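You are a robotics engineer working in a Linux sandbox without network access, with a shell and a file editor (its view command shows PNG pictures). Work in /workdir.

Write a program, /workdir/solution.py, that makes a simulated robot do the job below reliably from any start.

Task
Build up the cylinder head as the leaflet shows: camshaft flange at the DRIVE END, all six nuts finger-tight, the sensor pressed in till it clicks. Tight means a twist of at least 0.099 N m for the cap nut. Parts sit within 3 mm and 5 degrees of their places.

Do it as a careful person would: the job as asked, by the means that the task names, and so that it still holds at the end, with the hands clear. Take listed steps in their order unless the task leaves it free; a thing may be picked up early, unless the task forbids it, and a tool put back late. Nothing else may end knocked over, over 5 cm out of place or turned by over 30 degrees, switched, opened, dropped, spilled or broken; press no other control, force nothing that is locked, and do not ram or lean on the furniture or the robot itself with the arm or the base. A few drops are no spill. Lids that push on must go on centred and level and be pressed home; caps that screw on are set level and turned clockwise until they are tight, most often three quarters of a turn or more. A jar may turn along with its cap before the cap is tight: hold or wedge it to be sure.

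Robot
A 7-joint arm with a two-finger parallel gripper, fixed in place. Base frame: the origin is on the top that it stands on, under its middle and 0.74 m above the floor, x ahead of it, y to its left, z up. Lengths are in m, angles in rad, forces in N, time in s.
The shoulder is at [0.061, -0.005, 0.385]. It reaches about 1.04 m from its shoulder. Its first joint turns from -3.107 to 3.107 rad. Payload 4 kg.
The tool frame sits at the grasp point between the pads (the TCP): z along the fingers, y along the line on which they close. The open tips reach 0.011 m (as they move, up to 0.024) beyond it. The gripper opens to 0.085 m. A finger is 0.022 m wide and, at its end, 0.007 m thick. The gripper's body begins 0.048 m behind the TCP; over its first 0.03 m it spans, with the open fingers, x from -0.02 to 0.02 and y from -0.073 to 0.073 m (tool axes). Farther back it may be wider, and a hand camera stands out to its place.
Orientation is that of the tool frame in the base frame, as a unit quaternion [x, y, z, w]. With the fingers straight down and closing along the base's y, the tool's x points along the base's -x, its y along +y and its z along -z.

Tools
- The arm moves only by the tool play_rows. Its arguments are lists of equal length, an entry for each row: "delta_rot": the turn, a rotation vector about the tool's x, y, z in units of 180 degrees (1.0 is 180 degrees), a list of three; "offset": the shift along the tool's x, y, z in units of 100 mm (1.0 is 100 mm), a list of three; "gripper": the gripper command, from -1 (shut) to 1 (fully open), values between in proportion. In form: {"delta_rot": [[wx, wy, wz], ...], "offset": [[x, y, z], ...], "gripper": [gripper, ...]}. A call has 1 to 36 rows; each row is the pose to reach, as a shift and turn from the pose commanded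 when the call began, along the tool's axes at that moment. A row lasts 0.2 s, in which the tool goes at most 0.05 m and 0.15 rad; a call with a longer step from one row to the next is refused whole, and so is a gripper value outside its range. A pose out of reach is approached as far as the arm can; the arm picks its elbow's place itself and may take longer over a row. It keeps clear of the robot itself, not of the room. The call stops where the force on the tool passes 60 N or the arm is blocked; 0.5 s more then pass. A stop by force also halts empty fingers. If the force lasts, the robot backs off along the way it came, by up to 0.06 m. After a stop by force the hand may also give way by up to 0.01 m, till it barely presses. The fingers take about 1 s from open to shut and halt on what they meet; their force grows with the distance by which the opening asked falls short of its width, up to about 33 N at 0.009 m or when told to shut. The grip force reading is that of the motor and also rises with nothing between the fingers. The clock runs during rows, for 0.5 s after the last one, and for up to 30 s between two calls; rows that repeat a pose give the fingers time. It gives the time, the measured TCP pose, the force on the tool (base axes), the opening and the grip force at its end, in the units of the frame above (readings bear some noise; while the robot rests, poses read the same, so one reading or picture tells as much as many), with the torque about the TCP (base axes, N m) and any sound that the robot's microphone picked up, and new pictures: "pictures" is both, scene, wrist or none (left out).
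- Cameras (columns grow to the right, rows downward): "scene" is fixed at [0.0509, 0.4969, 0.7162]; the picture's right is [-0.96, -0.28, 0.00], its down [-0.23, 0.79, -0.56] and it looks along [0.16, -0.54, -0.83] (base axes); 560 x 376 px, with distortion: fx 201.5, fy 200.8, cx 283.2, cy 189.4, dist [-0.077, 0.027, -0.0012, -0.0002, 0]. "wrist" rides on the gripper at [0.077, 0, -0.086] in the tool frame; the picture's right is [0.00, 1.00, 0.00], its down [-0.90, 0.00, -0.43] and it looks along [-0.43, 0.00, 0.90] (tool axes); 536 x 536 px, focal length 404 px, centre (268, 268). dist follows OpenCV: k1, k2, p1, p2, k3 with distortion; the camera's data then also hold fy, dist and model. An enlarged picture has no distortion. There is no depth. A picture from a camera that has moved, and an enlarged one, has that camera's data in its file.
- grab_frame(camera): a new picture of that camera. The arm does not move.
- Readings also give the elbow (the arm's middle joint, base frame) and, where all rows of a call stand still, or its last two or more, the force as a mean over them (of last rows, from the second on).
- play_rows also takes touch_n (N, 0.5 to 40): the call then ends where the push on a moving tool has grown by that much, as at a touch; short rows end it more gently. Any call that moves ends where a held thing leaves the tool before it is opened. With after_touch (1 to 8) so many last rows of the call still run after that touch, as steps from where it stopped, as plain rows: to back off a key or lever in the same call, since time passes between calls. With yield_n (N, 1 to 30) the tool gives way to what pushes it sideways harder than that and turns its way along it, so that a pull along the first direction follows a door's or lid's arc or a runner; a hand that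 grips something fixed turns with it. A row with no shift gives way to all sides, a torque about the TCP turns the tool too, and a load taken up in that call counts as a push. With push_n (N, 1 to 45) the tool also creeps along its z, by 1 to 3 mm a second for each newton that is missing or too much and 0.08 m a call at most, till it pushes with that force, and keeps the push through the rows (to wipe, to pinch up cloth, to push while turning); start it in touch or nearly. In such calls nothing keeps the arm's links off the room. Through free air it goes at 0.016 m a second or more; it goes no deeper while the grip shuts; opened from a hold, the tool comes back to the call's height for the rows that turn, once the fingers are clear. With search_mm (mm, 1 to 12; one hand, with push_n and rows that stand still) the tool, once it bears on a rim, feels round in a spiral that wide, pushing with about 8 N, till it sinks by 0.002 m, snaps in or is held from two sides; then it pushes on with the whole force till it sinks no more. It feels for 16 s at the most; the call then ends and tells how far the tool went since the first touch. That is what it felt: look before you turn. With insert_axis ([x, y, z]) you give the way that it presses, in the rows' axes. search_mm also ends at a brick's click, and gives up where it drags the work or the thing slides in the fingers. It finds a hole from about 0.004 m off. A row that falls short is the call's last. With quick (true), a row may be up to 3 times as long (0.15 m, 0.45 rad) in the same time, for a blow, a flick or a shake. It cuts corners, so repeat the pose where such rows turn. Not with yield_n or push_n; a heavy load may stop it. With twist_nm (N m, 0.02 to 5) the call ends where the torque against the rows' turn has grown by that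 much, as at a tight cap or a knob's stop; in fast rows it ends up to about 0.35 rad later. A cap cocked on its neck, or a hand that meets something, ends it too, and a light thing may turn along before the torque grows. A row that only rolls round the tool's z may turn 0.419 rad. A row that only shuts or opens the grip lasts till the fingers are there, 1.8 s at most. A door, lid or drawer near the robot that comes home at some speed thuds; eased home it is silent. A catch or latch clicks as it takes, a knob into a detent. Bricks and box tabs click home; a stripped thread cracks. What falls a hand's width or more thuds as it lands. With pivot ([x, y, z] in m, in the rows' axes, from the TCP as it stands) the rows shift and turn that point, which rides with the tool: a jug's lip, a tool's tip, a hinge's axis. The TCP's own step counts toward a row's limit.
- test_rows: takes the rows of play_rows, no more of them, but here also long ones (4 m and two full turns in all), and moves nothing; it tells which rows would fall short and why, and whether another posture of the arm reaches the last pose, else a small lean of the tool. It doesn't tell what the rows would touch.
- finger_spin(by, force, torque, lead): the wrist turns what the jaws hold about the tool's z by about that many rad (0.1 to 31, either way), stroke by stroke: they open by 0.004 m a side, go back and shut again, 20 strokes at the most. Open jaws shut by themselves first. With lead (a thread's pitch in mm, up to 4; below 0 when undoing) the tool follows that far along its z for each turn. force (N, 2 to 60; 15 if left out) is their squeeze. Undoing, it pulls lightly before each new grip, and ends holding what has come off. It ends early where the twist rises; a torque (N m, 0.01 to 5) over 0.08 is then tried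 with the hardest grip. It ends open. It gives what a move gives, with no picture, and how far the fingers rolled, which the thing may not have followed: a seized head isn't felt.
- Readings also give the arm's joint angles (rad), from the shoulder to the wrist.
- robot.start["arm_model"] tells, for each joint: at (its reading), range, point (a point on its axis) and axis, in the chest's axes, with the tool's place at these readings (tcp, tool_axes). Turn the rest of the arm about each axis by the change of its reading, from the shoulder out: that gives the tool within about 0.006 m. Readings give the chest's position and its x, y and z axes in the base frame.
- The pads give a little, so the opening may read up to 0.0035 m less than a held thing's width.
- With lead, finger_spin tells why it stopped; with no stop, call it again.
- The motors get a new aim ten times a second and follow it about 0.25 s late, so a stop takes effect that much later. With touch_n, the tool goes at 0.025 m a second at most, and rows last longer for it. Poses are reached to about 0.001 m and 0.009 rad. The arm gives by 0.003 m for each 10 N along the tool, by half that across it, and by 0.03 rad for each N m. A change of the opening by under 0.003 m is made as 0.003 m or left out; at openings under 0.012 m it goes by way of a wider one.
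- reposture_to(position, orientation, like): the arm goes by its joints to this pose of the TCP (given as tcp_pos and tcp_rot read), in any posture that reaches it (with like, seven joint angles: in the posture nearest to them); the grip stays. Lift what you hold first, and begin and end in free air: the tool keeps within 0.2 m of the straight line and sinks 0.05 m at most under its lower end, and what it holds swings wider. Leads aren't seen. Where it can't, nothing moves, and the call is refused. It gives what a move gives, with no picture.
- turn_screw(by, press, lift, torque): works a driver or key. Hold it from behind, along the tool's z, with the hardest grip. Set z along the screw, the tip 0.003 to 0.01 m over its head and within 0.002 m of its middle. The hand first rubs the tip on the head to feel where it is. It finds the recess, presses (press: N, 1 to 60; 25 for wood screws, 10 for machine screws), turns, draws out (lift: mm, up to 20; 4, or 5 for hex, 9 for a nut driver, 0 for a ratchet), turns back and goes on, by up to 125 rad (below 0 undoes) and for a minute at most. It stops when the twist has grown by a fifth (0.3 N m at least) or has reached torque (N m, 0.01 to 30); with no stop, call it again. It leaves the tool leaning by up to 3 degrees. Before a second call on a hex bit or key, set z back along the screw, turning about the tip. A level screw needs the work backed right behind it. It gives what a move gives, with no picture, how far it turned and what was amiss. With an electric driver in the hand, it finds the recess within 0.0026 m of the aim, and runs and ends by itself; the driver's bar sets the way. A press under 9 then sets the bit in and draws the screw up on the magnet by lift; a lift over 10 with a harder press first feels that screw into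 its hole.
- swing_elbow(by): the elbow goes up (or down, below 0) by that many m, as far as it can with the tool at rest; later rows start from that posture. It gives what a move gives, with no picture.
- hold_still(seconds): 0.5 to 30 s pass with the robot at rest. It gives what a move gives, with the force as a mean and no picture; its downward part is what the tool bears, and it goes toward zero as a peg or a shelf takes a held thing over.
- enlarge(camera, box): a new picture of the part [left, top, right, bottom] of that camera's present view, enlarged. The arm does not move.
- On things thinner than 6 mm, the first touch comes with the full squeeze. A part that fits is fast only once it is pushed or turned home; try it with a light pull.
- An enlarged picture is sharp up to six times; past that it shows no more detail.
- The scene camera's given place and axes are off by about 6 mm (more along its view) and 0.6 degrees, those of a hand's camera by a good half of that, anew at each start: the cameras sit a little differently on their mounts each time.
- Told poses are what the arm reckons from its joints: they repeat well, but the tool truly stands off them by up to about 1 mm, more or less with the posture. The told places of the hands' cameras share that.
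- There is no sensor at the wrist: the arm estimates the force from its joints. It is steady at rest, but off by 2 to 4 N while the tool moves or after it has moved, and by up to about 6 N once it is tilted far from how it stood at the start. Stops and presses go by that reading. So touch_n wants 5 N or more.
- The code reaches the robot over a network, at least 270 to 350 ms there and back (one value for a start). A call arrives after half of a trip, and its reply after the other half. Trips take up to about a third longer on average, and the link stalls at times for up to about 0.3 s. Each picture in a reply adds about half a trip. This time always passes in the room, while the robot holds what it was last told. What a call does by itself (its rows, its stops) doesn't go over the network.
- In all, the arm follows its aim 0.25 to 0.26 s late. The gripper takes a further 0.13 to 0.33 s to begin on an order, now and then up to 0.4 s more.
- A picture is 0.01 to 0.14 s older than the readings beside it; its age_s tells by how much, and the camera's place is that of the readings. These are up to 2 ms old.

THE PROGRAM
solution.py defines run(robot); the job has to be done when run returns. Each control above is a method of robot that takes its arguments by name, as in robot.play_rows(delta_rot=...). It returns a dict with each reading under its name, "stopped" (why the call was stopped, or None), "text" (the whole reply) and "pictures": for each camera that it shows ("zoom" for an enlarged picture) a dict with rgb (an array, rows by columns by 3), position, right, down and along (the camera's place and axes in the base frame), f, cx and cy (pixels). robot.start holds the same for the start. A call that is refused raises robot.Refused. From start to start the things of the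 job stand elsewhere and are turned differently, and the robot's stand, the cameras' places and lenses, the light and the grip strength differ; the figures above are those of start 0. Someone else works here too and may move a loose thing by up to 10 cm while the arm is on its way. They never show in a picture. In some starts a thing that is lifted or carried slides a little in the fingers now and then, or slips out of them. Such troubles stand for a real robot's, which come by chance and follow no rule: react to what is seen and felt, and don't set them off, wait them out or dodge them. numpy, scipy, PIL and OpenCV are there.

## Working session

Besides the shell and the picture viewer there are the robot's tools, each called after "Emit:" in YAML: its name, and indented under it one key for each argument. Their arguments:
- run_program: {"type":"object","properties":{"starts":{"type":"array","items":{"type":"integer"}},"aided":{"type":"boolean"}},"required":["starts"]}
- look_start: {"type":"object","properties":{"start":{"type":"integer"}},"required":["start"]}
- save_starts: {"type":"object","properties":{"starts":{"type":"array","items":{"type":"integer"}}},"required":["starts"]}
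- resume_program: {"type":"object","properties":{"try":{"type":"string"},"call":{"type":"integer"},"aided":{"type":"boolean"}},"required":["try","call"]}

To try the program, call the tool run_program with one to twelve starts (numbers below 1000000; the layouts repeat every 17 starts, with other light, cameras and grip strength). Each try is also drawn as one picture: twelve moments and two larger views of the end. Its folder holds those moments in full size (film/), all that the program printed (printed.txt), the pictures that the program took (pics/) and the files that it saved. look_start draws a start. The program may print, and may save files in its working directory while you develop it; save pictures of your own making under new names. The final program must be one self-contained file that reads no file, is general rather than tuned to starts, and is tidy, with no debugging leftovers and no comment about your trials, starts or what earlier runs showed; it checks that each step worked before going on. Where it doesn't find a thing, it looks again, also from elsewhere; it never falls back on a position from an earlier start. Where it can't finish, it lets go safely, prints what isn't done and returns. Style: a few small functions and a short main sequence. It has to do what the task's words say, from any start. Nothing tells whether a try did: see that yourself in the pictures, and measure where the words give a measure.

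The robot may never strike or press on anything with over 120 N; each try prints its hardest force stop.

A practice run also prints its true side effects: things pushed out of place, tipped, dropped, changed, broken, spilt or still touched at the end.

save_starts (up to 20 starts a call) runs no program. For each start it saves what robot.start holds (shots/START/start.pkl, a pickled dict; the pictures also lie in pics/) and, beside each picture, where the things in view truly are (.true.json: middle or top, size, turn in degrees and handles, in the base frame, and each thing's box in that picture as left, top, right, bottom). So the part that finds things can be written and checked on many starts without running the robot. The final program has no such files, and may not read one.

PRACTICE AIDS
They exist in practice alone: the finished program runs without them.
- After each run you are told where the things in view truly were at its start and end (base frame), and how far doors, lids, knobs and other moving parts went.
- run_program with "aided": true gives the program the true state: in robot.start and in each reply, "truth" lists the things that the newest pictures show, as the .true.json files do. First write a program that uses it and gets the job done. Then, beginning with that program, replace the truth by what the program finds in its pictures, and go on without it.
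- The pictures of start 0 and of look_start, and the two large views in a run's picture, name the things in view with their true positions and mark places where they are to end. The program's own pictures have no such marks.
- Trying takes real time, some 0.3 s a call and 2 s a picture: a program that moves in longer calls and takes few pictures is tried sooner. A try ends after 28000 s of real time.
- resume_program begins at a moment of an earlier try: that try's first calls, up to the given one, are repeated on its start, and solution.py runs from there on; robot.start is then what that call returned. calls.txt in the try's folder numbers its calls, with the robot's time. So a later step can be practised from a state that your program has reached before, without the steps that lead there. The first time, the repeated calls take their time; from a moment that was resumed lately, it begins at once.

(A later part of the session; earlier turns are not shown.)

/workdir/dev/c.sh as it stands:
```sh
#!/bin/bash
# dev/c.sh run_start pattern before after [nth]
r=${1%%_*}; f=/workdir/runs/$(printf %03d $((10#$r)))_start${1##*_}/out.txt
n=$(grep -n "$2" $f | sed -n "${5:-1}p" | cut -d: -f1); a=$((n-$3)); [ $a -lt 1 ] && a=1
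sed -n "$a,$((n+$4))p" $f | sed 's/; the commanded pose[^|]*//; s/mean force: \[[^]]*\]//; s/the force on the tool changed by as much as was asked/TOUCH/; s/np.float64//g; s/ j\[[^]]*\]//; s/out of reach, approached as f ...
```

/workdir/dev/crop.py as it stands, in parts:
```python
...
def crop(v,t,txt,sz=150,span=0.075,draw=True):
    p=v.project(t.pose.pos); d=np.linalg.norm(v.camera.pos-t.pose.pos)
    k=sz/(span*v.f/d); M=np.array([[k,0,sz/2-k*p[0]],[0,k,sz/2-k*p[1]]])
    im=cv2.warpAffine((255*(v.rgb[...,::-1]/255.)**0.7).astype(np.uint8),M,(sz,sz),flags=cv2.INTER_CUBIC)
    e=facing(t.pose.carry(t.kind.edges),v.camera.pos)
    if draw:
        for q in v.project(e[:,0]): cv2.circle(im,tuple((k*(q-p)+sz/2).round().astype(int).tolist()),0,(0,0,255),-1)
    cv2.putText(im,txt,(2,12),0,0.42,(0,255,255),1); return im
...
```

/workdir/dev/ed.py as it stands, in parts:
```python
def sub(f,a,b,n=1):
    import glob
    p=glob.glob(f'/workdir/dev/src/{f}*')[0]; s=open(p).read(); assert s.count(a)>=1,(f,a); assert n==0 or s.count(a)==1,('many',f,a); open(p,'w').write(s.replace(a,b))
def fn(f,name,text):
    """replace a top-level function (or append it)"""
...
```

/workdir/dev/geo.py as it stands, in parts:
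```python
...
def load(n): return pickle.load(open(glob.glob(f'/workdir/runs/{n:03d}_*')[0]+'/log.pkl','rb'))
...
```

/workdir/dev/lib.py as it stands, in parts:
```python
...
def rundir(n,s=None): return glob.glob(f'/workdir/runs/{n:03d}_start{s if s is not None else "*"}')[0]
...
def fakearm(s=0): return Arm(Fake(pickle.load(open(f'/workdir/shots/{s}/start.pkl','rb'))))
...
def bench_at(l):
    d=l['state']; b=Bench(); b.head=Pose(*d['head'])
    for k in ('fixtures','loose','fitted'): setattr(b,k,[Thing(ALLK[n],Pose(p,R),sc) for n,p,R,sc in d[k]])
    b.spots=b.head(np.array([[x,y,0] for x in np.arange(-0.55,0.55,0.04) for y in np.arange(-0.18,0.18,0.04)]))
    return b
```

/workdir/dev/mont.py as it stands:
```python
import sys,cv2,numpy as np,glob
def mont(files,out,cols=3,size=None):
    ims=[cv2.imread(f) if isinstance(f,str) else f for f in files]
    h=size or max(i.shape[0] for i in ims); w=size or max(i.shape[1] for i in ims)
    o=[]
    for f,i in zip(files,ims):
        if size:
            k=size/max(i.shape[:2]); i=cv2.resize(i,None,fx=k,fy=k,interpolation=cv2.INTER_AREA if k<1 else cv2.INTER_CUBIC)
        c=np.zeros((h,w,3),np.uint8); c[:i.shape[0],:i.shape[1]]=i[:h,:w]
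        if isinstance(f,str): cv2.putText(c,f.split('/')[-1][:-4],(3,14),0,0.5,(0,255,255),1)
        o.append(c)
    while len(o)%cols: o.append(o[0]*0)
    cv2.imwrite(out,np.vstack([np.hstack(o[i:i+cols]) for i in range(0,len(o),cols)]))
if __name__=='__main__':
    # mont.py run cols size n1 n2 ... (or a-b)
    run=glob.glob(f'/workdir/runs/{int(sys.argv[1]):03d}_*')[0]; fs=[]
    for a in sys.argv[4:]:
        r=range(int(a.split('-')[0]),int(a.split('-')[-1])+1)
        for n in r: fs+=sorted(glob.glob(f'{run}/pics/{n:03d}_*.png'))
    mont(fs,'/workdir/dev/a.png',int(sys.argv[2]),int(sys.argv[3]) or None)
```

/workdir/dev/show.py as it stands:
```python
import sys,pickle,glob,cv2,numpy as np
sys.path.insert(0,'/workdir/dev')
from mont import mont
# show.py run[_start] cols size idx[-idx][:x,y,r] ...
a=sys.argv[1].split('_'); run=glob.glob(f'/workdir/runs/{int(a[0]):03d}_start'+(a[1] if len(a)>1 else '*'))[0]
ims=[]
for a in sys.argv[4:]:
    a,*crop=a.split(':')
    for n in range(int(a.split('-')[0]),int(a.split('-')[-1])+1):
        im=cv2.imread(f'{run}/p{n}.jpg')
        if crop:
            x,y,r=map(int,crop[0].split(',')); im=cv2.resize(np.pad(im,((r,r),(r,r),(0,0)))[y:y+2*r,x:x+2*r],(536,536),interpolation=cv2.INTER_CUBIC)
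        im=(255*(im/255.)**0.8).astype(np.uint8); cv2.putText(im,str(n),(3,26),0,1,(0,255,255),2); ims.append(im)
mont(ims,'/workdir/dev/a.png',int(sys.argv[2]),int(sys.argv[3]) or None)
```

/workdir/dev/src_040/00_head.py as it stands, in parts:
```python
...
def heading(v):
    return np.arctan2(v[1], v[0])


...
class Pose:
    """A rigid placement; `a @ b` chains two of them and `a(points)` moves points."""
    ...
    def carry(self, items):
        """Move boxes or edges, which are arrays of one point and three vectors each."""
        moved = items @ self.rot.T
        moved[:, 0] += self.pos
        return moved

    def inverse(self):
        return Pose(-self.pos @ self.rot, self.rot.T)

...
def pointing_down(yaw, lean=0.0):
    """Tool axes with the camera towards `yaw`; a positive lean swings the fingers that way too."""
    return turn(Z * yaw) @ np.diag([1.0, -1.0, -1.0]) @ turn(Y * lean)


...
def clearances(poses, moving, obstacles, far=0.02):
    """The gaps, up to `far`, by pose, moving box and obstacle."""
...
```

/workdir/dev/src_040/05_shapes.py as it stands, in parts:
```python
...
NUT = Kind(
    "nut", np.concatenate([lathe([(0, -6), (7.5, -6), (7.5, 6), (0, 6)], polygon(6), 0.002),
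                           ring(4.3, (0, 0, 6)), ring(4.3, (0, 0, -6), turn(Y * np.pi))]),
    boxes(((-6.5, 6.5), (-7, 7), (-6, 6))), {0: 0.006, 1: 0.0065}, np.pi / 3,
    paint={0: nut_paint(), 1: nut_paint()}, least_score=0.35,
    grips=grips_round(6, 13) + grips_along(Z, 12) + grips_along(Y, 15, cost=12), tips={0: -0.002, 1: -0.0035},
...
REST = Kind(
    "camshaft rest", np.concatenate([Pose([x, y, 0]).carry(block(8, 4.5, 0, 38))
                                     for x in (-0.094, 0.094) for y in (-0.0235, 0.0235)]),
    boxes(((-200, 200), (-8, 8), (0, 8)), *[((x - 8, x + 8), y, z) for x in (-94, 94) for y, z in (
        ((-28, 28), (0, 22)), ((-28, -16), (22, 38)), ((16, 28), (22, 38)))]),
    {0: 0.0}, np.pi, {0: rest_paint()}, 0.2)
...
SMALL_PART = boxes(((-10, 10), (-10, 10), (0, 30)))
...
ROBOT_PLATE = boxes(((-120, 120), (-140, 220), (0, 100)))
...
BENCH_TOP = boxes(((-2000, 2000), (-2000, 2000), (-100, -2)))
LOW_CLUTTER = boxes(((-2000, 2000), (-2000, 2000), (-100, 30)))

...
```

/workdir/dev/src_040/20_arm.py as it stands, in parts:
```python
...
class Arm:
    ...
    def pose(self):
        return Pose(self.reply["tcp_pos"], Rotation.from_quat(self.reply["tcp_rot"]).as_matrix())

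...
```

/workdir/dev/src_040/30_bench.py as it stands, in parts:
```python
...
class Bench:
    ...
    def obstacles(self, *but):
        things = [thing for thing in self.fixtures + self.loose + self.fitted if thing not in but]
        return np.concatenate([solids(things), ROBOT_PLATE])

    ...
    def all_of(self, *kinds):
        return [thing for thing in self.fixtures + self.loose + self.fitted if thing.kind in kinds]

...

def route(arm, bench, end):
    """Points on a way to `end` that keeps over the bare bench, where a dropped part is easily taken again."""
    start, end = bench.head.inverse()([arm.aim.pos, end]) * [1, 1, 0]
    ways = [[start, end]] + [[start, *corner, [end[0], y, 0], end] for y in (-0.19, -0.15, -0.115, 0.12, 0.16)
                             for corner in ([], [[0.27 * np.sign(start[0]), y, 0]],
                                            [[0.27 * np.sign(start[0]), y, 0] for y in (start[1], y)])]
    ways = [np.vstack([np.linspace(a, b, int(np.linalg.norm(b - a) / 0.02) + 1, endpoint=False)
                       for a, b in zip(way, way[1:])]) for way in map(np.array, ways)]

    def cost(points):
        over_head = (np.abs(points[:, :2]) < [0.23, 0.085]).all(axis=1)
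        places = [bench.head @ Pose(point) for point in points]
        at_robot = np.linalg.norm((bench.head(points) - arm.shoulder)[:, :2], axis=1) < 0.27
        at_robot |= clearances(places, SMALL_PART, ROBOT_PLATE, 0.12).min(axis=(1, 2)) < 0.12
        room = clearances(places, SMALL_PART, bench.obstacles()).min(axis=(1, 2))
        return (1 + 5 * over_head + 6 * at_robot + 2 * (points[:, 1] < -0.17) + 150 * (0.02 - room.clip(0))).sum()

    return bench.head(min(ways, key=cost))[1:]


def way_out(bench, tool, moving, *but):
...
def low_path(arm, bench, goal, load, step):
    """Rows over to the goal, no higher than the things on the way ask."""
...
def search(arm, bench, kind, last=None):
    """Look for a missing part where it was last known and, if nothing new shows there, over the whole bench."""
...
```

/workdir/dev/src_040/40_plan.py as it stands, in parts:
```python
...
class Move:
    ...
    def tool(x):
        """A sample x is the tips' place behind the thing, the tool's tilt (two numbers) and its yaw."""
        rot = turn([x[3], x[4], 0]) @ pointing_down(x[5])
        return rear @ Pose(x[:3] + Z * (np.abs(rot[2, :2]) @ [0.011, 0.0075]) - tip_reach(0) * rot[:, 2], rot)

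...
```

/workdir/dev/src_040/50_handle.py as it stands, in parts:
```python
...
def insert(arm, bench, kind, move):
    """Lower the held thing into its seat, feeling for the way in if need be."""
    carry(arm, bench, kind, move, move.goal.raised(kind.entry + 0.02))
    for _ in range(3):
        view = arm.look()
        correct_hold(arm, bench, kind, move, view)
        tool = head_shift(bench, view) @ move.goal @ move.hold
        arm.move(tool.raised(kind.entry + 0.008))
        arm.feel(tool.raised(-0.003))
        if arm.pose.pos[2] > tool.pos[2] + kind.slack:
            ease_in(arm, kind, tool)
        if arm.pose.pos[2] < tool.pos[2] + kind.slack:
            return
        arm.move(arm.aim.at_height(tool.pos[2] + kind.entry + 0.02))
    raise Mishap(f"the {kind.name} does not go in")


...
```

Emit:
run_program:
  starts: [3,20,37]
  aided: true

```text
start 3: the program ran to its end; ended at 101 s after 44 calls; force stops 0; side effects: none; picture: runs/042_start3/film.png
truly, at the start (base frame, m): bucket tappet middle [0.554, -0.235, 0.013], turned -45.0 degrees; bucket tappet middle [0.403, -0.119, 0.016], turned 8.0 degrees; bucket tappet middle [0.228, -0.09, 0.013], turned 43.0 degrees; bucket tappet middle [0.273, -0.354, 0.013], turned -27.0 degrees; bucket tappet middle [0.418, -0.191, 0.016], turned -12.0 degrees; bucket tappet middle [0.547, -0.119, 0.013], turned 39.0 degrees; bucket tappet middle [0.393, -0.247, 0.016], turned -26.0 degrees; bucket tappet middle [0.461, -0.346, 0.013], turned -126.0 degrees; camshaft middle [0.519, 0.188, 0.034], turned 91.0 degrees; bearing cap middle [0.16, 0.58, 0.011], turned -20.0 degrees; bearing cap middle [0.466, 0.487, 0.014], turned 33.0 degrees; bearing cap middle [0.398, 0.402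, 0.013], turned -62.0 degrees; cap nut middle [0.355, 0.619, 0.006], turned -173.0 degrees; camshaft sensor middle [0.303, -0.207, 0.014], turned 115.0 degrees
truly, at the end (base frame, m): bucket tappet middle [0.554, -0.235, 0.013], turned -45.0 degrees; bucket tappet middle [0.228, -0.09, 0.013], turned 43.0 degrees; bucket tappet middle [0.273, -0.354, 0.013], turned -27.0 degrees; bucket tappet middle [0.418, -0.191, 0.016], turned -12.0 degrees; bucket tappet middle [0.547, -0.119, 0.013], turned 39.0 degrees; bucket tappet middle [0.393, -0.247, 0.016], turned -26.0 degrees; bucket tappet middle [0.461, -0.346, 0.013], turned -126.0 degrees; camshaft middle [0.519, 0.188, 0.034], turned 91.0 degrees; bearing cap middle [0.16, 0.58, 0.011], turned -20.0 degrees; bearing cap middle [0.466, 0.487, 0.014], turned 33.0 degrees; bearing cap middle [0.398, 0.402, 0.013], turned -62.0 degrees; cap nut middle [0.456, 0.194, 0.007], turned 107.0 degrees; cap nut middle [0.488, 0.187, 0.006], turned 119.0 degrees; cap nut middle [0.435, 0.15, 0.007], turned -5.0 degrees; cap nut middle [0.429, 0.17, 0.007], turned 146.0 degrees; camshaft sensor middle [0.303, -0.207, 0.014], turned 115.0 degrees
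(0.08, 0.047) [(-10, 90)]
(0.08, 0.022) [(43, 0)]
(0.052, 0.047) [(11, 90)]
(0.052, 0.022) [(-16, 90)]

start 20: the program ran to its end; ended at 122 s after 55 calls; force stops 0; side effects: none; picture: runs/042_start20/film.png
truly, at the start (base frame, m): bucket tappet middle [0.554, -0.235, 0.013], turned -45.0 degrees; bucket tappet middle [0.403, -0.119, 0.016], turned 9.0 degrees; bucket tappet middle [0.228, -0.089, 0.013], turned 43.0 degrees; bucket tappet middle [0.273, -0.354, 0.013], turned -27.0 degrees; bucket tappet middle [0.418, -0.191, 0.016], turned -12.0 degrees; bucket tappet middle [0.547, -0.119, 0.013], turned 39.0 degrees; bucket tappet middle [0.393, -0.247, 0.016], turned -26.0 degrees; bucket tappet middle [0.461, -0.346, 0.013], turned -126.0 degrees; camshaft middle [0.519, 0.188, 0.034], turned 91.0 degrees; bearing cap middle [0.16, 0.58, 0.011], turned -20.0 degrees; bearing cap middle [0.466, 0.487, 0.014], turned 33.0 degrees; bearing cap middle [0.398, 0.402, 0.013], turned -62.0 degrees; cap nut middle [0.128, 0.381, 0.006], turned -72.0 degrees; camshaft sensor middle [0.303, -0.207, 0.014], turned 115.0 degrees
truly, at the end (base frame, m): 
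(0.08, 0.047) [(3, 180)]
(0.08, 0.022) [None]
(0.052, 0.047) [None]
(0.052, 0.022) [(-15, 90), None]

start 37: the program ran to its end; ended at 73 s after 34 calls; force stops 0; side effects: none; picture: runs/042_start37/film.png
truly, at the start (base frame, m): bucket tappet middle [0.554, -0.235, 0.013], turned -45.0 degrees; bucket tappet middle [0.403, -0.119, 0.016], turned 9.0 degrees; bucket tappet middle [0.228, -0.089, 0.013], turned 43.0 degrees; bucket tappet middle [0.273, -0.354, 0.013], turned -27.0 degrees; bucket tappet middle [0.418, -0.191, 0.016], turned -12.0 degrees; bucket tappet middle [0.547, -0.119, 0.013], turned 39.0 degrees; bucket tappet middle [0.393, -0.247, 0.016], turned -26.0 degrees; bucket tappet middle [0.461, -0.346, 0.013], turned -126.0 degrees; camshaft middle [0.519, 0.188, 0.034], turned 91.0 degrees; bearing cap middle [0.16, 0.58, 0.011], turned -20.0 degrees; bearing cap middle [0.466, 0.487, 0.014], turned 33.0 degrees; bearing cap middle [0.398, 0.402, 0.013], turned -62.0 degrees; cap nut middle [0.295, 0.492, 0.009], turned 114.0 degrees; cap nut middle [0.128, 0.381, 0.006], turned -72.0 degrees; cap nut middle [0.407, 0.47, 0.009], turned 145.0 degrees; cap nut middle [0.38, 0.567, 0.009], turned 35.0 degrees
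truly, at the end (base frame, m): bucket tappet middle [0.403, -0.119, 0.016], turned 9.0 degrees; bucket tappet middle [0.228, -0.089, 0.013], turned 43.0 degrees; bucket tappet middle [0.273, -0.354, 0.013], turned -27.0 degrees; bucket tappet middle [0.418, -0.191, 0.016], turned -12.0 degrees; bucket tappet middle [0.393, -0.247, 0.016], turned -26.0 degrees; bucket tappet middle [0.461, -0.346, 0.013], turned -126.0 degrees; camshaft middle [0.519, 0.188, 0.034], turned 91.0 degrees; bearing cap middle [0.16, 0.58, 0.011], turned -20.0 degrees; bearing cap middle [0.466, 0.487, 0.014], turned 33.0 degrees; bearing cap middle [0.398, 0.402, 0.013], turned -62.0 degrees; cap nut middle [0.435, 0.204, 0.007], turned 45.0 degrees; cap nut middle [0.128, 0.381, 0.006], turned -72.0 degrees; cap nut middle [0.443, 0.166, 0.007], turned -136.0 degrees; cap nut middle [0.458, 0.122, 0.006], turned -117.0 degrees; cap nut middle [0.354, 0.619, 0.006], turned -173.0 degrees; cap nut middle [0.234, 0.527, 0.006], turned 93.0 degrees
(0.08, 0.047) []
(0.08, 0.022) [(-20, 180)]
(0.052, 0.047) [(-2, 90)]
(0.052, 0.022) [(-10, 90)]
```

```bash
cd /workdir; W=170 dev/c.sh 40_97 'not in its place' 20 3; W=150 dev/c.sh 40_97 'not in its place' 0 110 | grep -v "view_spot\|pic \|find nut: $" | head -48
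```

```text
 plan nut q0 [246,-185,7] ax[0,0,100] s0.42 c1 w13 True True
  [588] travel<approach  n13 t1441 H[246.0,-184.9,85.0] L0 F[0,1,1] w28.9 e7 
  [589] pic 74 approach
 locate nut q0 [246,-183,6] ax[0,0,100] s0.58 d[-1,1,-1,0,0,-66]
 find nut:  q0 [246,-183,6] ax[0,0,100] s0.58
  [590] move<grasp  n1 t1442 H[245.4,-183.7,69.6] L0 F[0,0,0] w28.9 e7 
  [591] feel<grasp touch_n=8 n3 t1444 H[245.8,-183.0,43.1] L0 F[2,1,1] w28.9 e7 
  [592] feel<grasp touch_n=8 n2 t1446 H[245.8,-183.2,29.0] L0 F[2,0,1] w28.9 e7 
  [593] grip<grasp  n1 t1448 H[245.7,-183.2,28.7] L0 F[2,0,1] w13.3 e7 
  [594] feel<grasp touch_n=25 n1 t1449 H[246.2,-183.0,36.9] L0 F[2,0,-1] w13.3 e7 
  [595] travel<carry  n11 t1452 H[187.6,26.7,213.9] L0 F[2,0,0] w13.3 e12 
  [596] raise_elbow<travel swing_elbow [0.4,0.6,0.3,1.7,-0.2,0.9,-0.8] t1454 H[187.9,25.8,214.2] L0 F[1,0,0] w13.3 e4 OOR: row 1
  [597] pic 75 insert
 held [1,-1,24]
  [598] move<insert  n1 t1455 H[188.6,25.8,202.9] L3 F[2,1,0] w13.3 e4 
  [599] feel<insert touch_n=6 n2 t1457 H[188.0,25.1,192.9] L4 F[1,0,0] w13.3 e4 stopped in row 2: TOUCH
  [600] stroke<catch_thread  n14 t1461 H[187.3,26.4,192.9] L4 F[1,1,3] w13.3 e12 
  [601] grip<let_go  n1 t1462 H[187.0,26.3,192.0] L4 F[0,1,0] w23.0 e12  | heard: thud
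  [602] move<let_go  n2 t1463 H[186.9,26.5,247.2] L4 F[1,1,-1] w23.0 e12 
  [603] pic 76 inspect
the nut is not in its place; trying again
  [604] feel<fit_part touch_n=25 n6 t1467 H[186.5,26.5,302.2] L4 F[3,1,1] w23.0 e11 
  [605] raise_elbow<fit_part swing_elbow [0.6,0.5,0.6,1.6,-0.3,1.1,-2.5] t1469 H[186.7,26.4,302.3] L4 F[1,2,0] w23.0 e7 OOR: row 1
  [606] travel<view_spot  n23 t1475 H[239.8,41.6,229.1] L25 F[1,3,1] w85.0 e-2 
the nut is not in its place; trying again
  [604] feel<fit_part touch_n=25 n6 t1467 H[186.5,26.5,302.2] L4 F[3,1,1] w23.0 e11 
  [605] raise_elbow<fit_part swing_elbow [0.6,0.5,0.6,1.6,-0.3,1.1,-2.5] t1469 H[186.7,26.4,302.3] L4 F[1,2,0] w23.0 e7 OOR: row 1
 find nut:  q1 [49,47,101] ax[-69,72,0] s0.59
 locate nut q0 [191,29,157] ax[0,0,100] s0.00 d[0,3,-2,0,-2,88]
 locate nut q1 [49,46,102] ax[-70,71,0] s0.56 d[0,0,0,0,0,14]
 find nut:  q1 [49,46,102] ax[-69,72,0] s0.56
 plan nut q1 [49,46,102] ax[-69,72,0] s0.59 c38 w18 False False
  [618] travel<approach  n9 t1505 H[49.2,48.0,177.1] L8 F[2,-1,2] w33.9 e0 
 locate nut q1 [49,47,102] ax[-71,70,0] s0.53 d[0,0,1,0,0,27]
 find nut:  q1 [49,47,102] ax[-69,73,0] s0.53
  [620] move<grasp  n1 t1507 H[49.2,48.6,162.9] L8 F[2,1,2] w33.9 e1 
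  [621] feel<grasp touch_n=8 n3 t1509 H[49.0,48.0,138.1] L8 F[2,0,1] w33.9 e1 
  [622] feel<grasp touch_n=8 n2 t1510 H[49.2,47.9,123.2] L8 F[1,2,1] w33.9 e1 
  [623] grip<grasp  n1 t1512 H[49.2,47.9,123.2] L8 F[1,2,1] w12.1 e1 
  [624] grip<let_go  n1 t1513 H[49.2,47.9,123.2] L8 F[1,2,1] w34.3 e1 
  [625] move<let_go  n2 t1515 H[49.2,47.6,178.7] L8 F[2,2,0] w34.3 e1 
the nut did not come up with the fingers; trying again
  [626] feel<fit_part touch_n=25 n6 t1518 H[49.0,47.8,233.8] L8 F[0,1,0] w34.3 e-0 
 find nut:  q1 [49,47,102] ax[-97,23,0] s0.60
 locate nut q1 [49,47,102] ax[-97,22,0] s0.60 d[-1,0,0,0,0,551]
  [636] raise_elbow<travel swing_elbow [-0.4,0.3,-0.6,2.1,0.2,0.8,2.1] t1538 H[44.2,90.3,268.3] L0 F[1,2,0] w84.6 e-6 OOR: row 1
 locate nut q1 [49,47,102] ax[-98,21,0] s0.55 d[0,0,0,0,0,10]
 find nut:  q1 [48,47,102] ax[-98,22,0] s0.55
 plan nut q1 [49,47,102] ax[-98,21,0] s0.60 c29 w12 True False
  [640] travel<approach  n31 t1558 H[48.6,49.9,177.4] L15 F[0,3,0] w28.1 e-6 
 locate nut q1 [49,47,102] ax[-97,23,0] s0.57 d[0,0,0,0,0,-20]
 find nut:  q1 [49,47,102] ax[-98,19,0] s0.58
  [642] move<grasp  n1 t1560 H[49.6,49.9,163.2] L15 F[0,1,1] w28.1 e-6 
  [643] feel<grasp touch_n=8 n3 t1562 H[49.5,50.7,138.2] L15 F[0,1,0] w28.1 e-6 
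  [644] feel<grasp touch_n=8 n2 t1563 H[49.2,49.5,123.6] L15 F[1,2,0] w28.1 e-5 
  [645] grip<grasp  n1 t1565 H[49.0,49.6,123.6] L15 F[1,2,0] w12.1 e-5 
  [646] feel<grasp touch_n=25 n1 t1566 H[49.0,49.7,131.6] L15 F[2,1,-1] w12.1 e-5 
  [647] travel<carry  n26 t1572 H[300.8,22.6,52.9] L15 F[1,1,0] w12.1 e-2 
  [648] feel<set_aside touch_n=6 n3 t1574 H[301.8,22.1,31.4] L15 F[2,0,1] w12.1 e-2 stopped in row 3: TOUCH
  [649] grip<let_go  n1 t1576 H[301.5,22.3,31.3] L15 F[2,1,2] w22.2 e-2 
  [650] move<let_go  n2 t1577 H[300.8,22.4,86.4] L15 F[0,1,-1] w22.2 e-2 
 locate nut q1 [300,24,10] ax[66,75,0] s0.53 d[0,0,0,2,1,16]
 find nut:  q1 [300,24,10] ax[-66,-75,0] s0.53
 plan nut q1 [300,24,10] ax[66,75,0] s0.00 c39 w15 True False
  [657] travel<approach  n22 t1594 H[306.1,29.9,86.9] L45 F[-1,0,1] w30.8 e7 
 locate nut q1 [300,24,10] ax[67,74,0] s0.53 d[0,0,0,0,0,-4]
 find nut:  q1 [300,24,10] ax[-67,-75,0] s0.53
  [659] move<grasp  n1 t1596 H[305.8,31.0,71.1] L45 F[0,1,2] w30.8 e7 
  [660] feel<grasp touch_n=8 n3 t1598 H[305.8,30.6,46.1] L45 F[1,3,1] w30.8 e6 
  [661] feel<grasp touch_n=8 n2 t1600 H[306.6,30.9,31.4] L45 F[1,2,1] w30.8 e6 
  [662] grip<grasp  n1 t1601 H[306.4,31.1,31.4] L45 F[1,2,1] w14.8 e6 
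  [663] feel<grasp touch_n=25 n1 t1603 H[306.0,31.1,39.7] L45 F[1,2,1] w14.8 e6 
```

```bash
cd /workdir && python3 - <<'E'
import glob,re,numpy as np
R=[]
for f in sorted(glob.glob('runs/0[34]*_start*/out.txt')):
    if f[5:8] not in('036','037','040'): continue
    L=open(f).read().split('\n')
    for i,l in enumerate(L):
        if 'stroke<catch_thread' in l:
            held=[x for x in L[i-8:i] if x.startswith(' held')][-1]
            g=lambda l:(lambda m:(*eval(m.group(1)),int(m.group(2)),float(m.group(3))))(re.search(r'H(\[[^\]]*\]) L(\d+).* w([\d.]+)',l))
            a,b=g(L[i-1]),g(l)
            R.append((f[5:-8],i,*eval(held[6:]),a[2],a[3],a[4],b[2],'push' in L[i-1]))
A=np.array([r[2:] for r in R],float); print(len(A),'searches',A[:,-1].sum())
print('width',np.percentile(A[:,5],[0,1,5,50,95,99,100])); print('z',np.percentile(A[:,3],[0,1,5,50,95,99,100]))
print('lean',np.bincount(A[:,4].astype(int)))
for r in R:
    if r[7]>13.1 or 2<=r[6]<7: print(r)
E
python3 dev/show.py 40_97 3 500 74:268,268,70 75:268,330,110 71:268,330,110
```

```text
201 searches 18.0
width [12.7 12.7 12.7 12.8 13.3 13.3 14.8]
z [186.8 187.6 188.7 189.9 191.1 192.7 192.9]
lean [115  38   1   0   1   0   0   6  15   6   0   1   0   0   2   6   0   0
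   0   0   0   1   2   0   0   1   0   0   0   2   1   0   3]
('036_start72', 308, -1, 0, 23, 190.3, 0, 13.2, 189.9, False)
('036_start73', 949, 9, 0, 23, 190.1, 21, 14.8, 189.4, False)
('036_start74', 308, 0, 0, 23, 190.1, 0, 13.3, 189.6, False)
('036_start74', 448, 0, 0, 23, 190.0, 0, 13.3, 189.5, False)
('036_start74', 619, 0, 0, 23, 189.5, 0, 13.3, 189.3, False)
('036_start74', 705, 1, -1, 25, 190.6, 8, 13.3, 190.4, False)
('036_start84', 375, -2, 1, 23, 189.7, 8, 13.3, 189.3, False)
('037_start79', 415, 0, 0, 23, 189.5, 0, 13.2, 189.1, False)
('037_start82', 303, 0, 0, 23, 189.9, 2, 13.3, 189.6, True)
('037_start82', 375, -1, 1, 23, 189.1, 8, 13.3, 188.8, False)
('037_start82', 447, -2, 1, 23, 190.3, 15, 13.3, 190.0, False)
('037_start85', 372, -1, 1, 23, 190.3, 1, 13.2, 190.0, False)
('037_start90', 706, -1, 0, 23, 189.6, 0, 13.2, 189.2, False)
('037_start90', 782, 10, 0, 24, 190.4, 22, 14.7, 189.8, False)
('040_start96', 301, 0, 0, 24, 190.0, 0, 13.2, 189.6, False)
('040_start96', 390, 0, 0, 23, 189.6, 1, 13.2, 189.2, False)
('040_start97', 472, 0, 0, 23, 189.4, 0, 13.3, 189.0, False)
('040_start97', 714, 1, -1, 24, 192.9, 4, 13.3, 192.9, False)
('040_start98', 519, 0, 0, 23, 190.5, 0, 13.2, 190.1, False)
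('040_start99', 470, 0, -1, 23, 189.6, 1, 13.3, 189.4, False)
('040_start99', 710, 0, 0, 24, 190.7, 0, 13.3, 190.1, False)
```

View /workdir/dev/a.png

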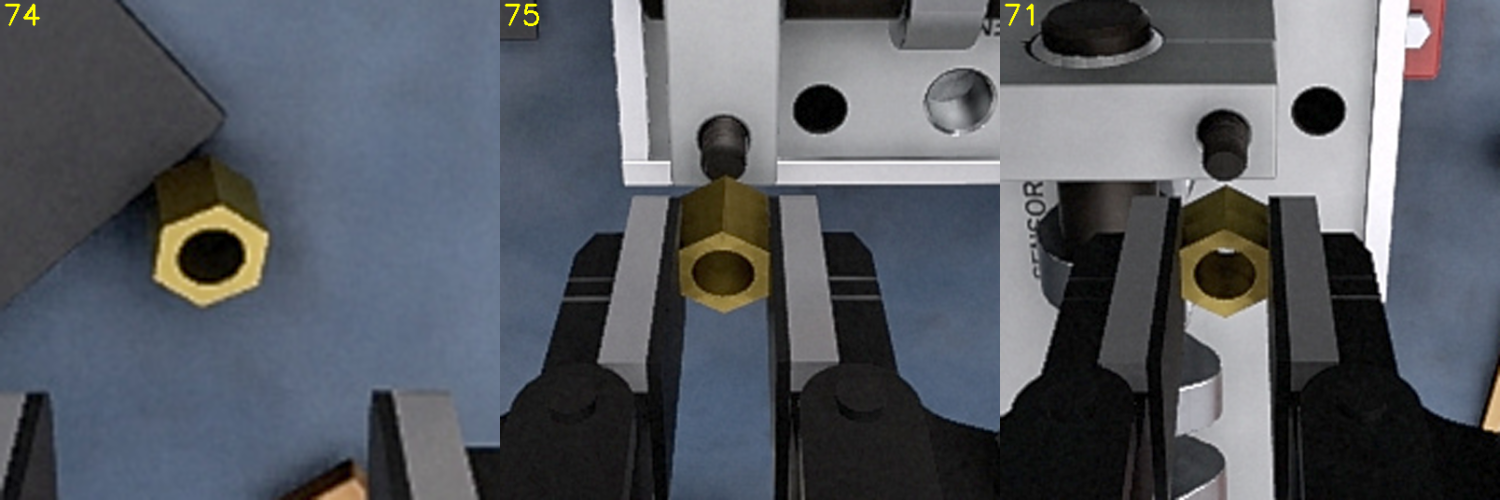

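```bash
cd /workdir && python3 - <<'E'
import glob,re,numpy as np
R=[];P=[]
z=lambda l:eval(re.search(r'H(\[[^\]]*\])',l).group(1))[2]
for f in sorted(glob.glob('runs/0[34]*_start*/out.txt')):
    if f[5:8] not in('036','037','040'): continue
    L=open(f).read().split('\n')
    for i,l in enumerate(L):
        if 'stroke<catch_thread' in l:
            if 'push' in L[i-1]: P.append((f[5:-8],round(z(L[i-2])-z(L[i-3])+12,1),round(z(L[i-1])-z(L[i-3])+12,1),round(z(l)-z(L[i-1]),1),re.search(r'touch: (\[[^\]]*\])',L[i-1]).group(1)))
            else: R.append((z(L[i-1])-z(L[i-2])+12,z(l)-z(L[i-1])))
R=np.array(R)
print(np.histogram(R[:,0],np.arange(-3,3,0.4)));print(np.histogram(R[:,1],np.arange(-1.6,1,0.2)))
for p in P: print(*p)
E
```

```text
(array([ 1,  1,  4, 18, 19, 36, 45, 35, 16,  3,  3,  1,  1,  0]), array([-3. , -2.6, -2.2, -1.8, -1.4, -1. , -0.6, -0.2,  0.2,  0.6,  1. ,
        1.4,  1.8,  2.2,  2.6]))
(array([ 0,  0,  0,  3, 10, 89, 52, 22,  7,  0,  0,  0]), array([-1.6000000e+00, -1.4000000e+00, -1.2000000e+00, -1.0000000e+00,
       -8.0000000e-01, -6.0000000e-01, -4.0000000e-01, -2.0000000e-01,
       -4.4408921e-16,  2.0000000e-01,  4.0000000e-01,  6.0000000e-01,
        8.0000000e-01]))
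036_start100 2.7 -1.9 -0.3 [-0.0022, -0.0004, -0.0047]
036_start104 3.6 -1.1 -0.1 [0.0, -0.0002, -0.0003]
036_start69 3.5 -0.3 -0.4 [-0.0012, 0.0002, 0.0]
036_start72 3.5 -0.5 -0.3 [-0.0005, -0.0005, 0.0]
036_start76 4.6 -0.2 -0.3 [0.0016, -0.0011, -0.0048]
036_start77 3.9 -0.2 -0.2 [-0.0007, -0.0005, -0.0036]
037_start103 6.6 2.0 -0.4 [0.0022, -0.0002, -0.0045]
037_start138 4.3 0.0 -0.3 [0.0018, 0.0004, -0.0044]
037_start80 3.5 -2.4 -0.3 [-0.0018, -0.0006, -0.0058]
037_start81 2.8 -1.9 -0.2 [-0.0007, 0.0015, -0.0046]
037_start82 3.5 -0.4 -0.3 [-0.0005, 0.0003, -0.0005]
037_start85 4.5 -0.2 -0.2 [-0.0011, 0.0011, -0.0045]
037_start90 6.5 2.0 -0.3 [-0.0005, 0.0015, -0.0047]
037_start90 4.3 0.0 -0.6 [-0.0009, 0.0003, -0.0045]
037_start90 3.4 -0.8 -0.2 [-0.0001, -0.0002, -0.0003]
040_start95 2.9 -1.7 -0.2 [-0.0024, -0.0002, -0.0044]
040_start97 6.4 1.2 -0.6 [0.0002, 0.0, -0.0009]
040_start99 2.3 -2.7 -0.4 [-0.0034, 0.0028, -0.005]
```

```bash
cd /workdir && python3 - <<'E'
exec(open('dev/ed.py').read())
sub('50','''        if arm.pose.pos[2] > tool.pos[2] + kind.slack:
            ease_in''','''        if arm.pose.pos[2] > tool.pos[2] + kind.slack - 0.001:
            ease_in''')
sub('05','(-2000, 2000), (-100, 30)))','(-2000, 2000), (-100, 18)))')
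fn('30','route','''def route(arm, bench, end):
    """Points on a way to `end` that keeps over the bare bench, where a dropped part is easily taken again."""
    start, end = bench.head.inverse()([arm.aim.pos, end]) * [1, 1, 0]
    ways = [[start, end]] + [[start, *corner, [end[0], y, 0], end] for y in (-0.19, -0.15, -0.135, -0.115, 0.12, 0.16)
                             for corner in ([], [[0.27 * np.sign(start[0]), y, 0]],
                                            [[0.27 * np.sign(start[0]), y, 0] for y in (start[1], y)])]
    ways = [np.vstack([np.linspace(a, b, int(np.linalg.norm(b - a) / 0.02) + 1, endpoint=False)
                       for a, b in zip(way, way[1:])]) for way in map(np.array, ways)]

    def cost(points):
        over_head, by_head = [(np.abs(points[:, :2]) < [0.23, y]).all(axis=1) for y in (0.085, 0.13)]
        at_edge = points[:, 1] < -0.17
        places = [bench.head @ Pose(point) for point in points]
        at_robot = np.linalg.norm((bench.head(points) - arm.shoulder)[:, :2], axis=1) < 0.27
        at_robot |= clearances(places, SMALL_PART, ROBOT_PLATE, 0.12).min(axis=(1, 2)) < 0.12
        room = clearances(places, SMALL_PART, bench.obstacles()).min(axis=(1, 2))
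        return (1 + 5 * over_head + by_head + 6 * at_robot + 2 * at_edge + 150 * (0.02 - room.clip(0))).sum()

    return bench.head(min(ways, key=cost))[1:]
''')
E
sed -n 230,242p dev/src/05_shapes.py; cat dev/crop.py | head -40; cat dev/lib.py | head -60
```

```text
          *[((x - 10, x + 10), (-36, 36), (95, 131)) for x in (-188, 0, 188)],
          *[((x - 4, x + 4), (y - 4, y + 4), (131, 165)) for x in (-188, 0, 188) for y in (-26, 26)]), {0: 0.0})
NOTHING = np.zeros((0, 4, 3))
SMALL_PART = boxes(((-10, 10), (-10, 10), (0, 30)))
UNDER_FLANGE = boxes(((-231, -214), (-21, 21), (30, 131)))
ROBOT_PLATE = boxes(((-120, 120), (-140, 220), (0, 100)))
ROBOT_COLUMNS = boxes(((0, 120), (-60, 60), (100, 450)), ((-85, -35), (145, 195), (100, 900)))
BENCH_TOP = boxes(((-2000, 2000), (-2000, 2000), (-100, -2)))
LOW_CLUTTER = boxes(((-2000, 2000), (-2000, 2000), (-100, 18)))


@dataclass(eq=False)
class Thing:
exec(open('/workdir/dev/lib.py').read())
import time
cv2.setNumThreads(1)
def crop(v,t,txt,sz=150,span=0.075,draw=True):
    p=v.project(t.pose.pos); d=np.linalg.norm(v.camera.pos-t.pose.pos)
    k=sz/(span*v.f/d); M=np.array([[k,0,sz/2-k*p[0]],[0,k,sz/2-k*p[1]]])
    im=cv2.warpAffine((255*(v.rgb[...,::-1]/255.)**0.7).astype(np.uint8),M,(sz,sz),flags=cv2.INTER_CUBIC)
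    e=facing(t.pose.carry(t.kind.edges),v.camera.pos)
    if draw:
        for q in v.project(e[:,0]): cv2.circle(im,tuple((k*(q-p)+sz/2).round().astype(int).tolist()),0,(0,0,255),-1)
    cv2.putText(im,txt,(2,12),0,0.42,(0,255,255),1); return im
def sheet(rows,sz=150):
    n=max(map(len,rows)); cv2.imwrite('/workdir/dev/a.png',np.vstack([np.hstack(r+[np.zeros((sz,sz,3),np.uint8)]*(n-len(r))) for r in rows]))
def seeing(L,idx,p,ob):
    out=[]
    for i in idx:
        if i<len(L) and 'pic' in L[i]:
            v=mkview(L[i])
            if v.inside(v.project(p),15) and not hidden(v.camera.pos,np.array([p]),np.concatenate([v.fingers,ob]))[0]: out.append((i,v))
    return out
import glob,pickle,json,sys
exec(''.join(open(f).read() for f in sorted(glob.glob('/workdir/dev/src/*.py'))))
np.set_printoptions(precision=4,suppress=True,linewidth=170)
sys.path.insert(0,'/workdir/dev')
from mont import mont
def rundir(n,s=None): return glob.glob(f'/workdir/runs/{n:03d}_start{s if s is not None else "*"}')[0]
def load(n,s=None):
    d=rundir(n,s); L=pickle.load(open(d+'/log.pkl','rb'))
    for i,l in enumerate(L):
        if 'pic' in l and 'rgb' not in l['pic']: l['pic']['rgb']=cv2.imread(f'{d}/p{i}.jpg')[...,::-1].copy()
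    return L
def mkview(l,mount=None):
    m=mount if mount is not None else l.get('mount'); m=np.zeros(6) if m is None else m
    return View(l['pic'],Pose(l['p'],l['R']),l['width'],m)
class Fake:
    def __init__(s,st): s.start=st
def fakearm(s=0): return Arm(Fake(pickle.load(open(f'/workdir/shots/{s}/start.pkl','rb'))))
SURVEY=survey
def survey(s): return load({1:10,0:11}.get(s,12 if s<10 else 13),s)
def truths(L):
    T=[]
    for l in [dict(truth=L[-1]['start'].get('truth'))]+L[:-1]:
        t=l.get('truth')
        if not t: continue
        if isinstance(t,dict): t=sum(t.values(),[]) if all(isinstance(v,list) for v in t.values()) else t
        for e in t:
            m=e['centre']
            if not any(q['name']==e['name'] and np.linalg.norm(np.array(q['centre'])-m)<0.008 for q in T): T.append(e)
    return T
def ortho(v,frame,ur,vr,res,grid=0.01,axes=(0,1),gamma=0.7):
    u=np.arange(ur[0],ur[1],res); w=np.arange(vr[1],vr[0],-res)
    P=np.zeros((len(w),len(u),3)); P[...,axes[0]]=u[None]; P[...,axes[1]]=w[:,None]
    im=v.sample(v.rgb.astype(np.float32),v.project(frame(P)))[...,::-1]
    im=(255*(np.clip(im,0,255)/255.)**gamma).astype(np.uint8).copy()
    if grid:
        o=im.copy()
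        for g in np.arange(np.ceil(ur[0]/grid),ur[1]/grid):
            x=int(round((g*grid-ur[0])/res)); cv2.line(o,(x,0),(x,9999),(0,255,0),1); cv2.putText(im,str(int(round(g*grid*1000))),(x+1,10),0,0.4,(0,0,255),1)
        for g in np.arange(np.ceil(vr[0]/grid),vr[1]/grid):
            y=int(round((vr[1]-g*grid)/res)); cv2.line(o,(0,y),(9999,y),(0,255,0),1); cv2.putText(im,str(int(round(g*grid*1000))),(1,y-1),0,0.4,(0,0,255),1)
        im=cv2.addWeighted(im,0.8,o,0.2,0)
    return im
DB=pickle.load(open('/workdir/dev/db.pkl','rb'))

KINDS={'bucket tappet':TAPPET,'bearing cap':CAP,'cap nut':NUT,'camshaft sensor':SENSOR,'camshaft':CAMSHAFT,'camshaft rest':REST,'sensor stand':STAND}
def true_thing(t):
    k=KINDS[t['name']]; p=Pose(t['centre'],turn(Z*np.radians(t['yaw'])))
    if k is CAMSHAFT: p=p@Pose([0.0125,0,0],turn(Y*np.pi/2))
    if k is REST: p=p.at_height(0)
    if k is SENSOR and t['tilt']>45: p=p@Pose(rot=turn(Y*np.radians(95)))
    return Thing(k,p)
def overlay(v,things,box=None,scale=1,obst=None):
    im=(255*(v.rgb[...,::-1]/255.)**0.7).astype(np.uint8); im=cv2.resize(im,None,fx=scale,fy=scale,interpolation=cv2.INTER_CUBIC)
    for t in things:
        e=visible_edges(v,t.pose.carry(t.kind.edges),np.zeros((0,4,3)) if obst is None else obst)
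        for p in v.project(e[:,0]): cv2.circle(im,tuple(np.round(((p+0.5)*scale-0.5)*8).astype(int).tolist()),10,(0,0,255),-1,cv2.LINE_AA,3)
    return im
def views_of(s):
    L=survey(s); m=np.array(DB[s]['mount'])
    return [mkview(l,m) for l in L[:-1]]
```

```bash
cd /workdir && export OMP_NUM_THREADS=1 OPENBLAS_NUM_THREADS=1 && python3 - <<'E'
exec(open('dev/crop.py').read())
for s in (88,89,91,93,95,97,101):
    L=pickle.load(open(rundir(40,s)+'/log.pkl','rb'))
    i=next(i for i,l in enumerate(L) if len(l['state']['fitted'])==14)
    b=bench_at(L[i]); arm=fakearm(s%17)
    nut=[t for t in b.loose if t.kind is NUT][0]; hold=Pose([0,0,0.023],pointing_down(0))
    br=heading(nut.pose.pos-arm.shoulder)
    arm.aim=Pose(nut.pose.pos+Z*0.031,pointing_down(br)); arm.reply=dict(arm.reply,width=0.013); arm.reply['joint angles']=[0]*7
    g=b.head([-0.188,-0.026,0.214]); goal=Pose(g,pointing_down(heading(g-arm.shoulder)-1))
    P=low_path(arm,b,goal,hold.inverse().carry(NUT.solid),0.047)
    print(s,'rest',(b.head.inverse()(b.all_of(REST)[0].pose.pos)*1000).round()[:2],' '.join(f"{p[0]:.0f},{p[1]:.0f},{p[2]:.0f}" for p in b.head.inverse()([p.pos for p in P])[::2]*1000))
E
```

```text
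88 rest [  38. -194.] 407,-55,70 344,-92,70 280,-129,70 208,-135,70 135,-135,70 61,-135,70 -13,-135,70 -86,-135,90 -160,-135,90 -188,-127,150 -188,-93,210 -188,-26,214
89 rest [ -19. -150.] 313,-22,70 290,-90,70 262,-150,70 188,-150,70 115,-150,90 41,-150,90 -33,-150,70 -106,-150,90 -180,-150,90 -188,-124,150 -188,-92,210 -188,-26,214
91 rest [  -5. -149.] 350,112,70 290,112,95 270,74,120 270,-2,120 270,-40,80 270,-116,70 210,-135,70 131,-135,90 51,-135,90 -29,-135,80 -108,-135,90 -168,-135,115 -188,-117,170 -188,-62,214 -188,-26,214
93 rest [  -4. -180.] 317,39,70 299,-29,70 280,-97,70 236,-135,70 158,-135,80 81,-135,90 3,-135,70 -75,-135,80 -152,-135,80 -188,-132,140 -188,-97,210 -188,-26,214
95 rest [  27. -182.] 506,-143,70 428,-110,70 351,-76,70 334,-104,70 313,-136,70 237,-135,70 159,-135,90 81,-135,90 4,-135,80 -74,-135,90 -152,-135,90 -188,-132,140 -188,-97,210 -188,-26,214
97 rest [   8. -144.] 333,-155,70 275,-137,70 204,-135,70 131,-135,90 58,-135,90 -15,-135,80 -88,-135,90 -161,-135,80 -188,-126,140 -188,-93,210 -188,-26,214
101 rest [  -3. -182.] 296,-122,70 241,-135,70 173,-135,70 104,-135,80 35,-135,70 -33,-135,80 -102,-135,90 -170,-135,90 -188,-120,150 -188,-89,210 -188,-26,214
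```

```bash
cd /workdir && sed -i 's/(-2000, 2000), (-100, 18)))/(-2000, 2000), (-100, 16)))/' dev/src/05_shapes.py && dev/build.sh dev/none.py
```

```text
2001 solution.py
```

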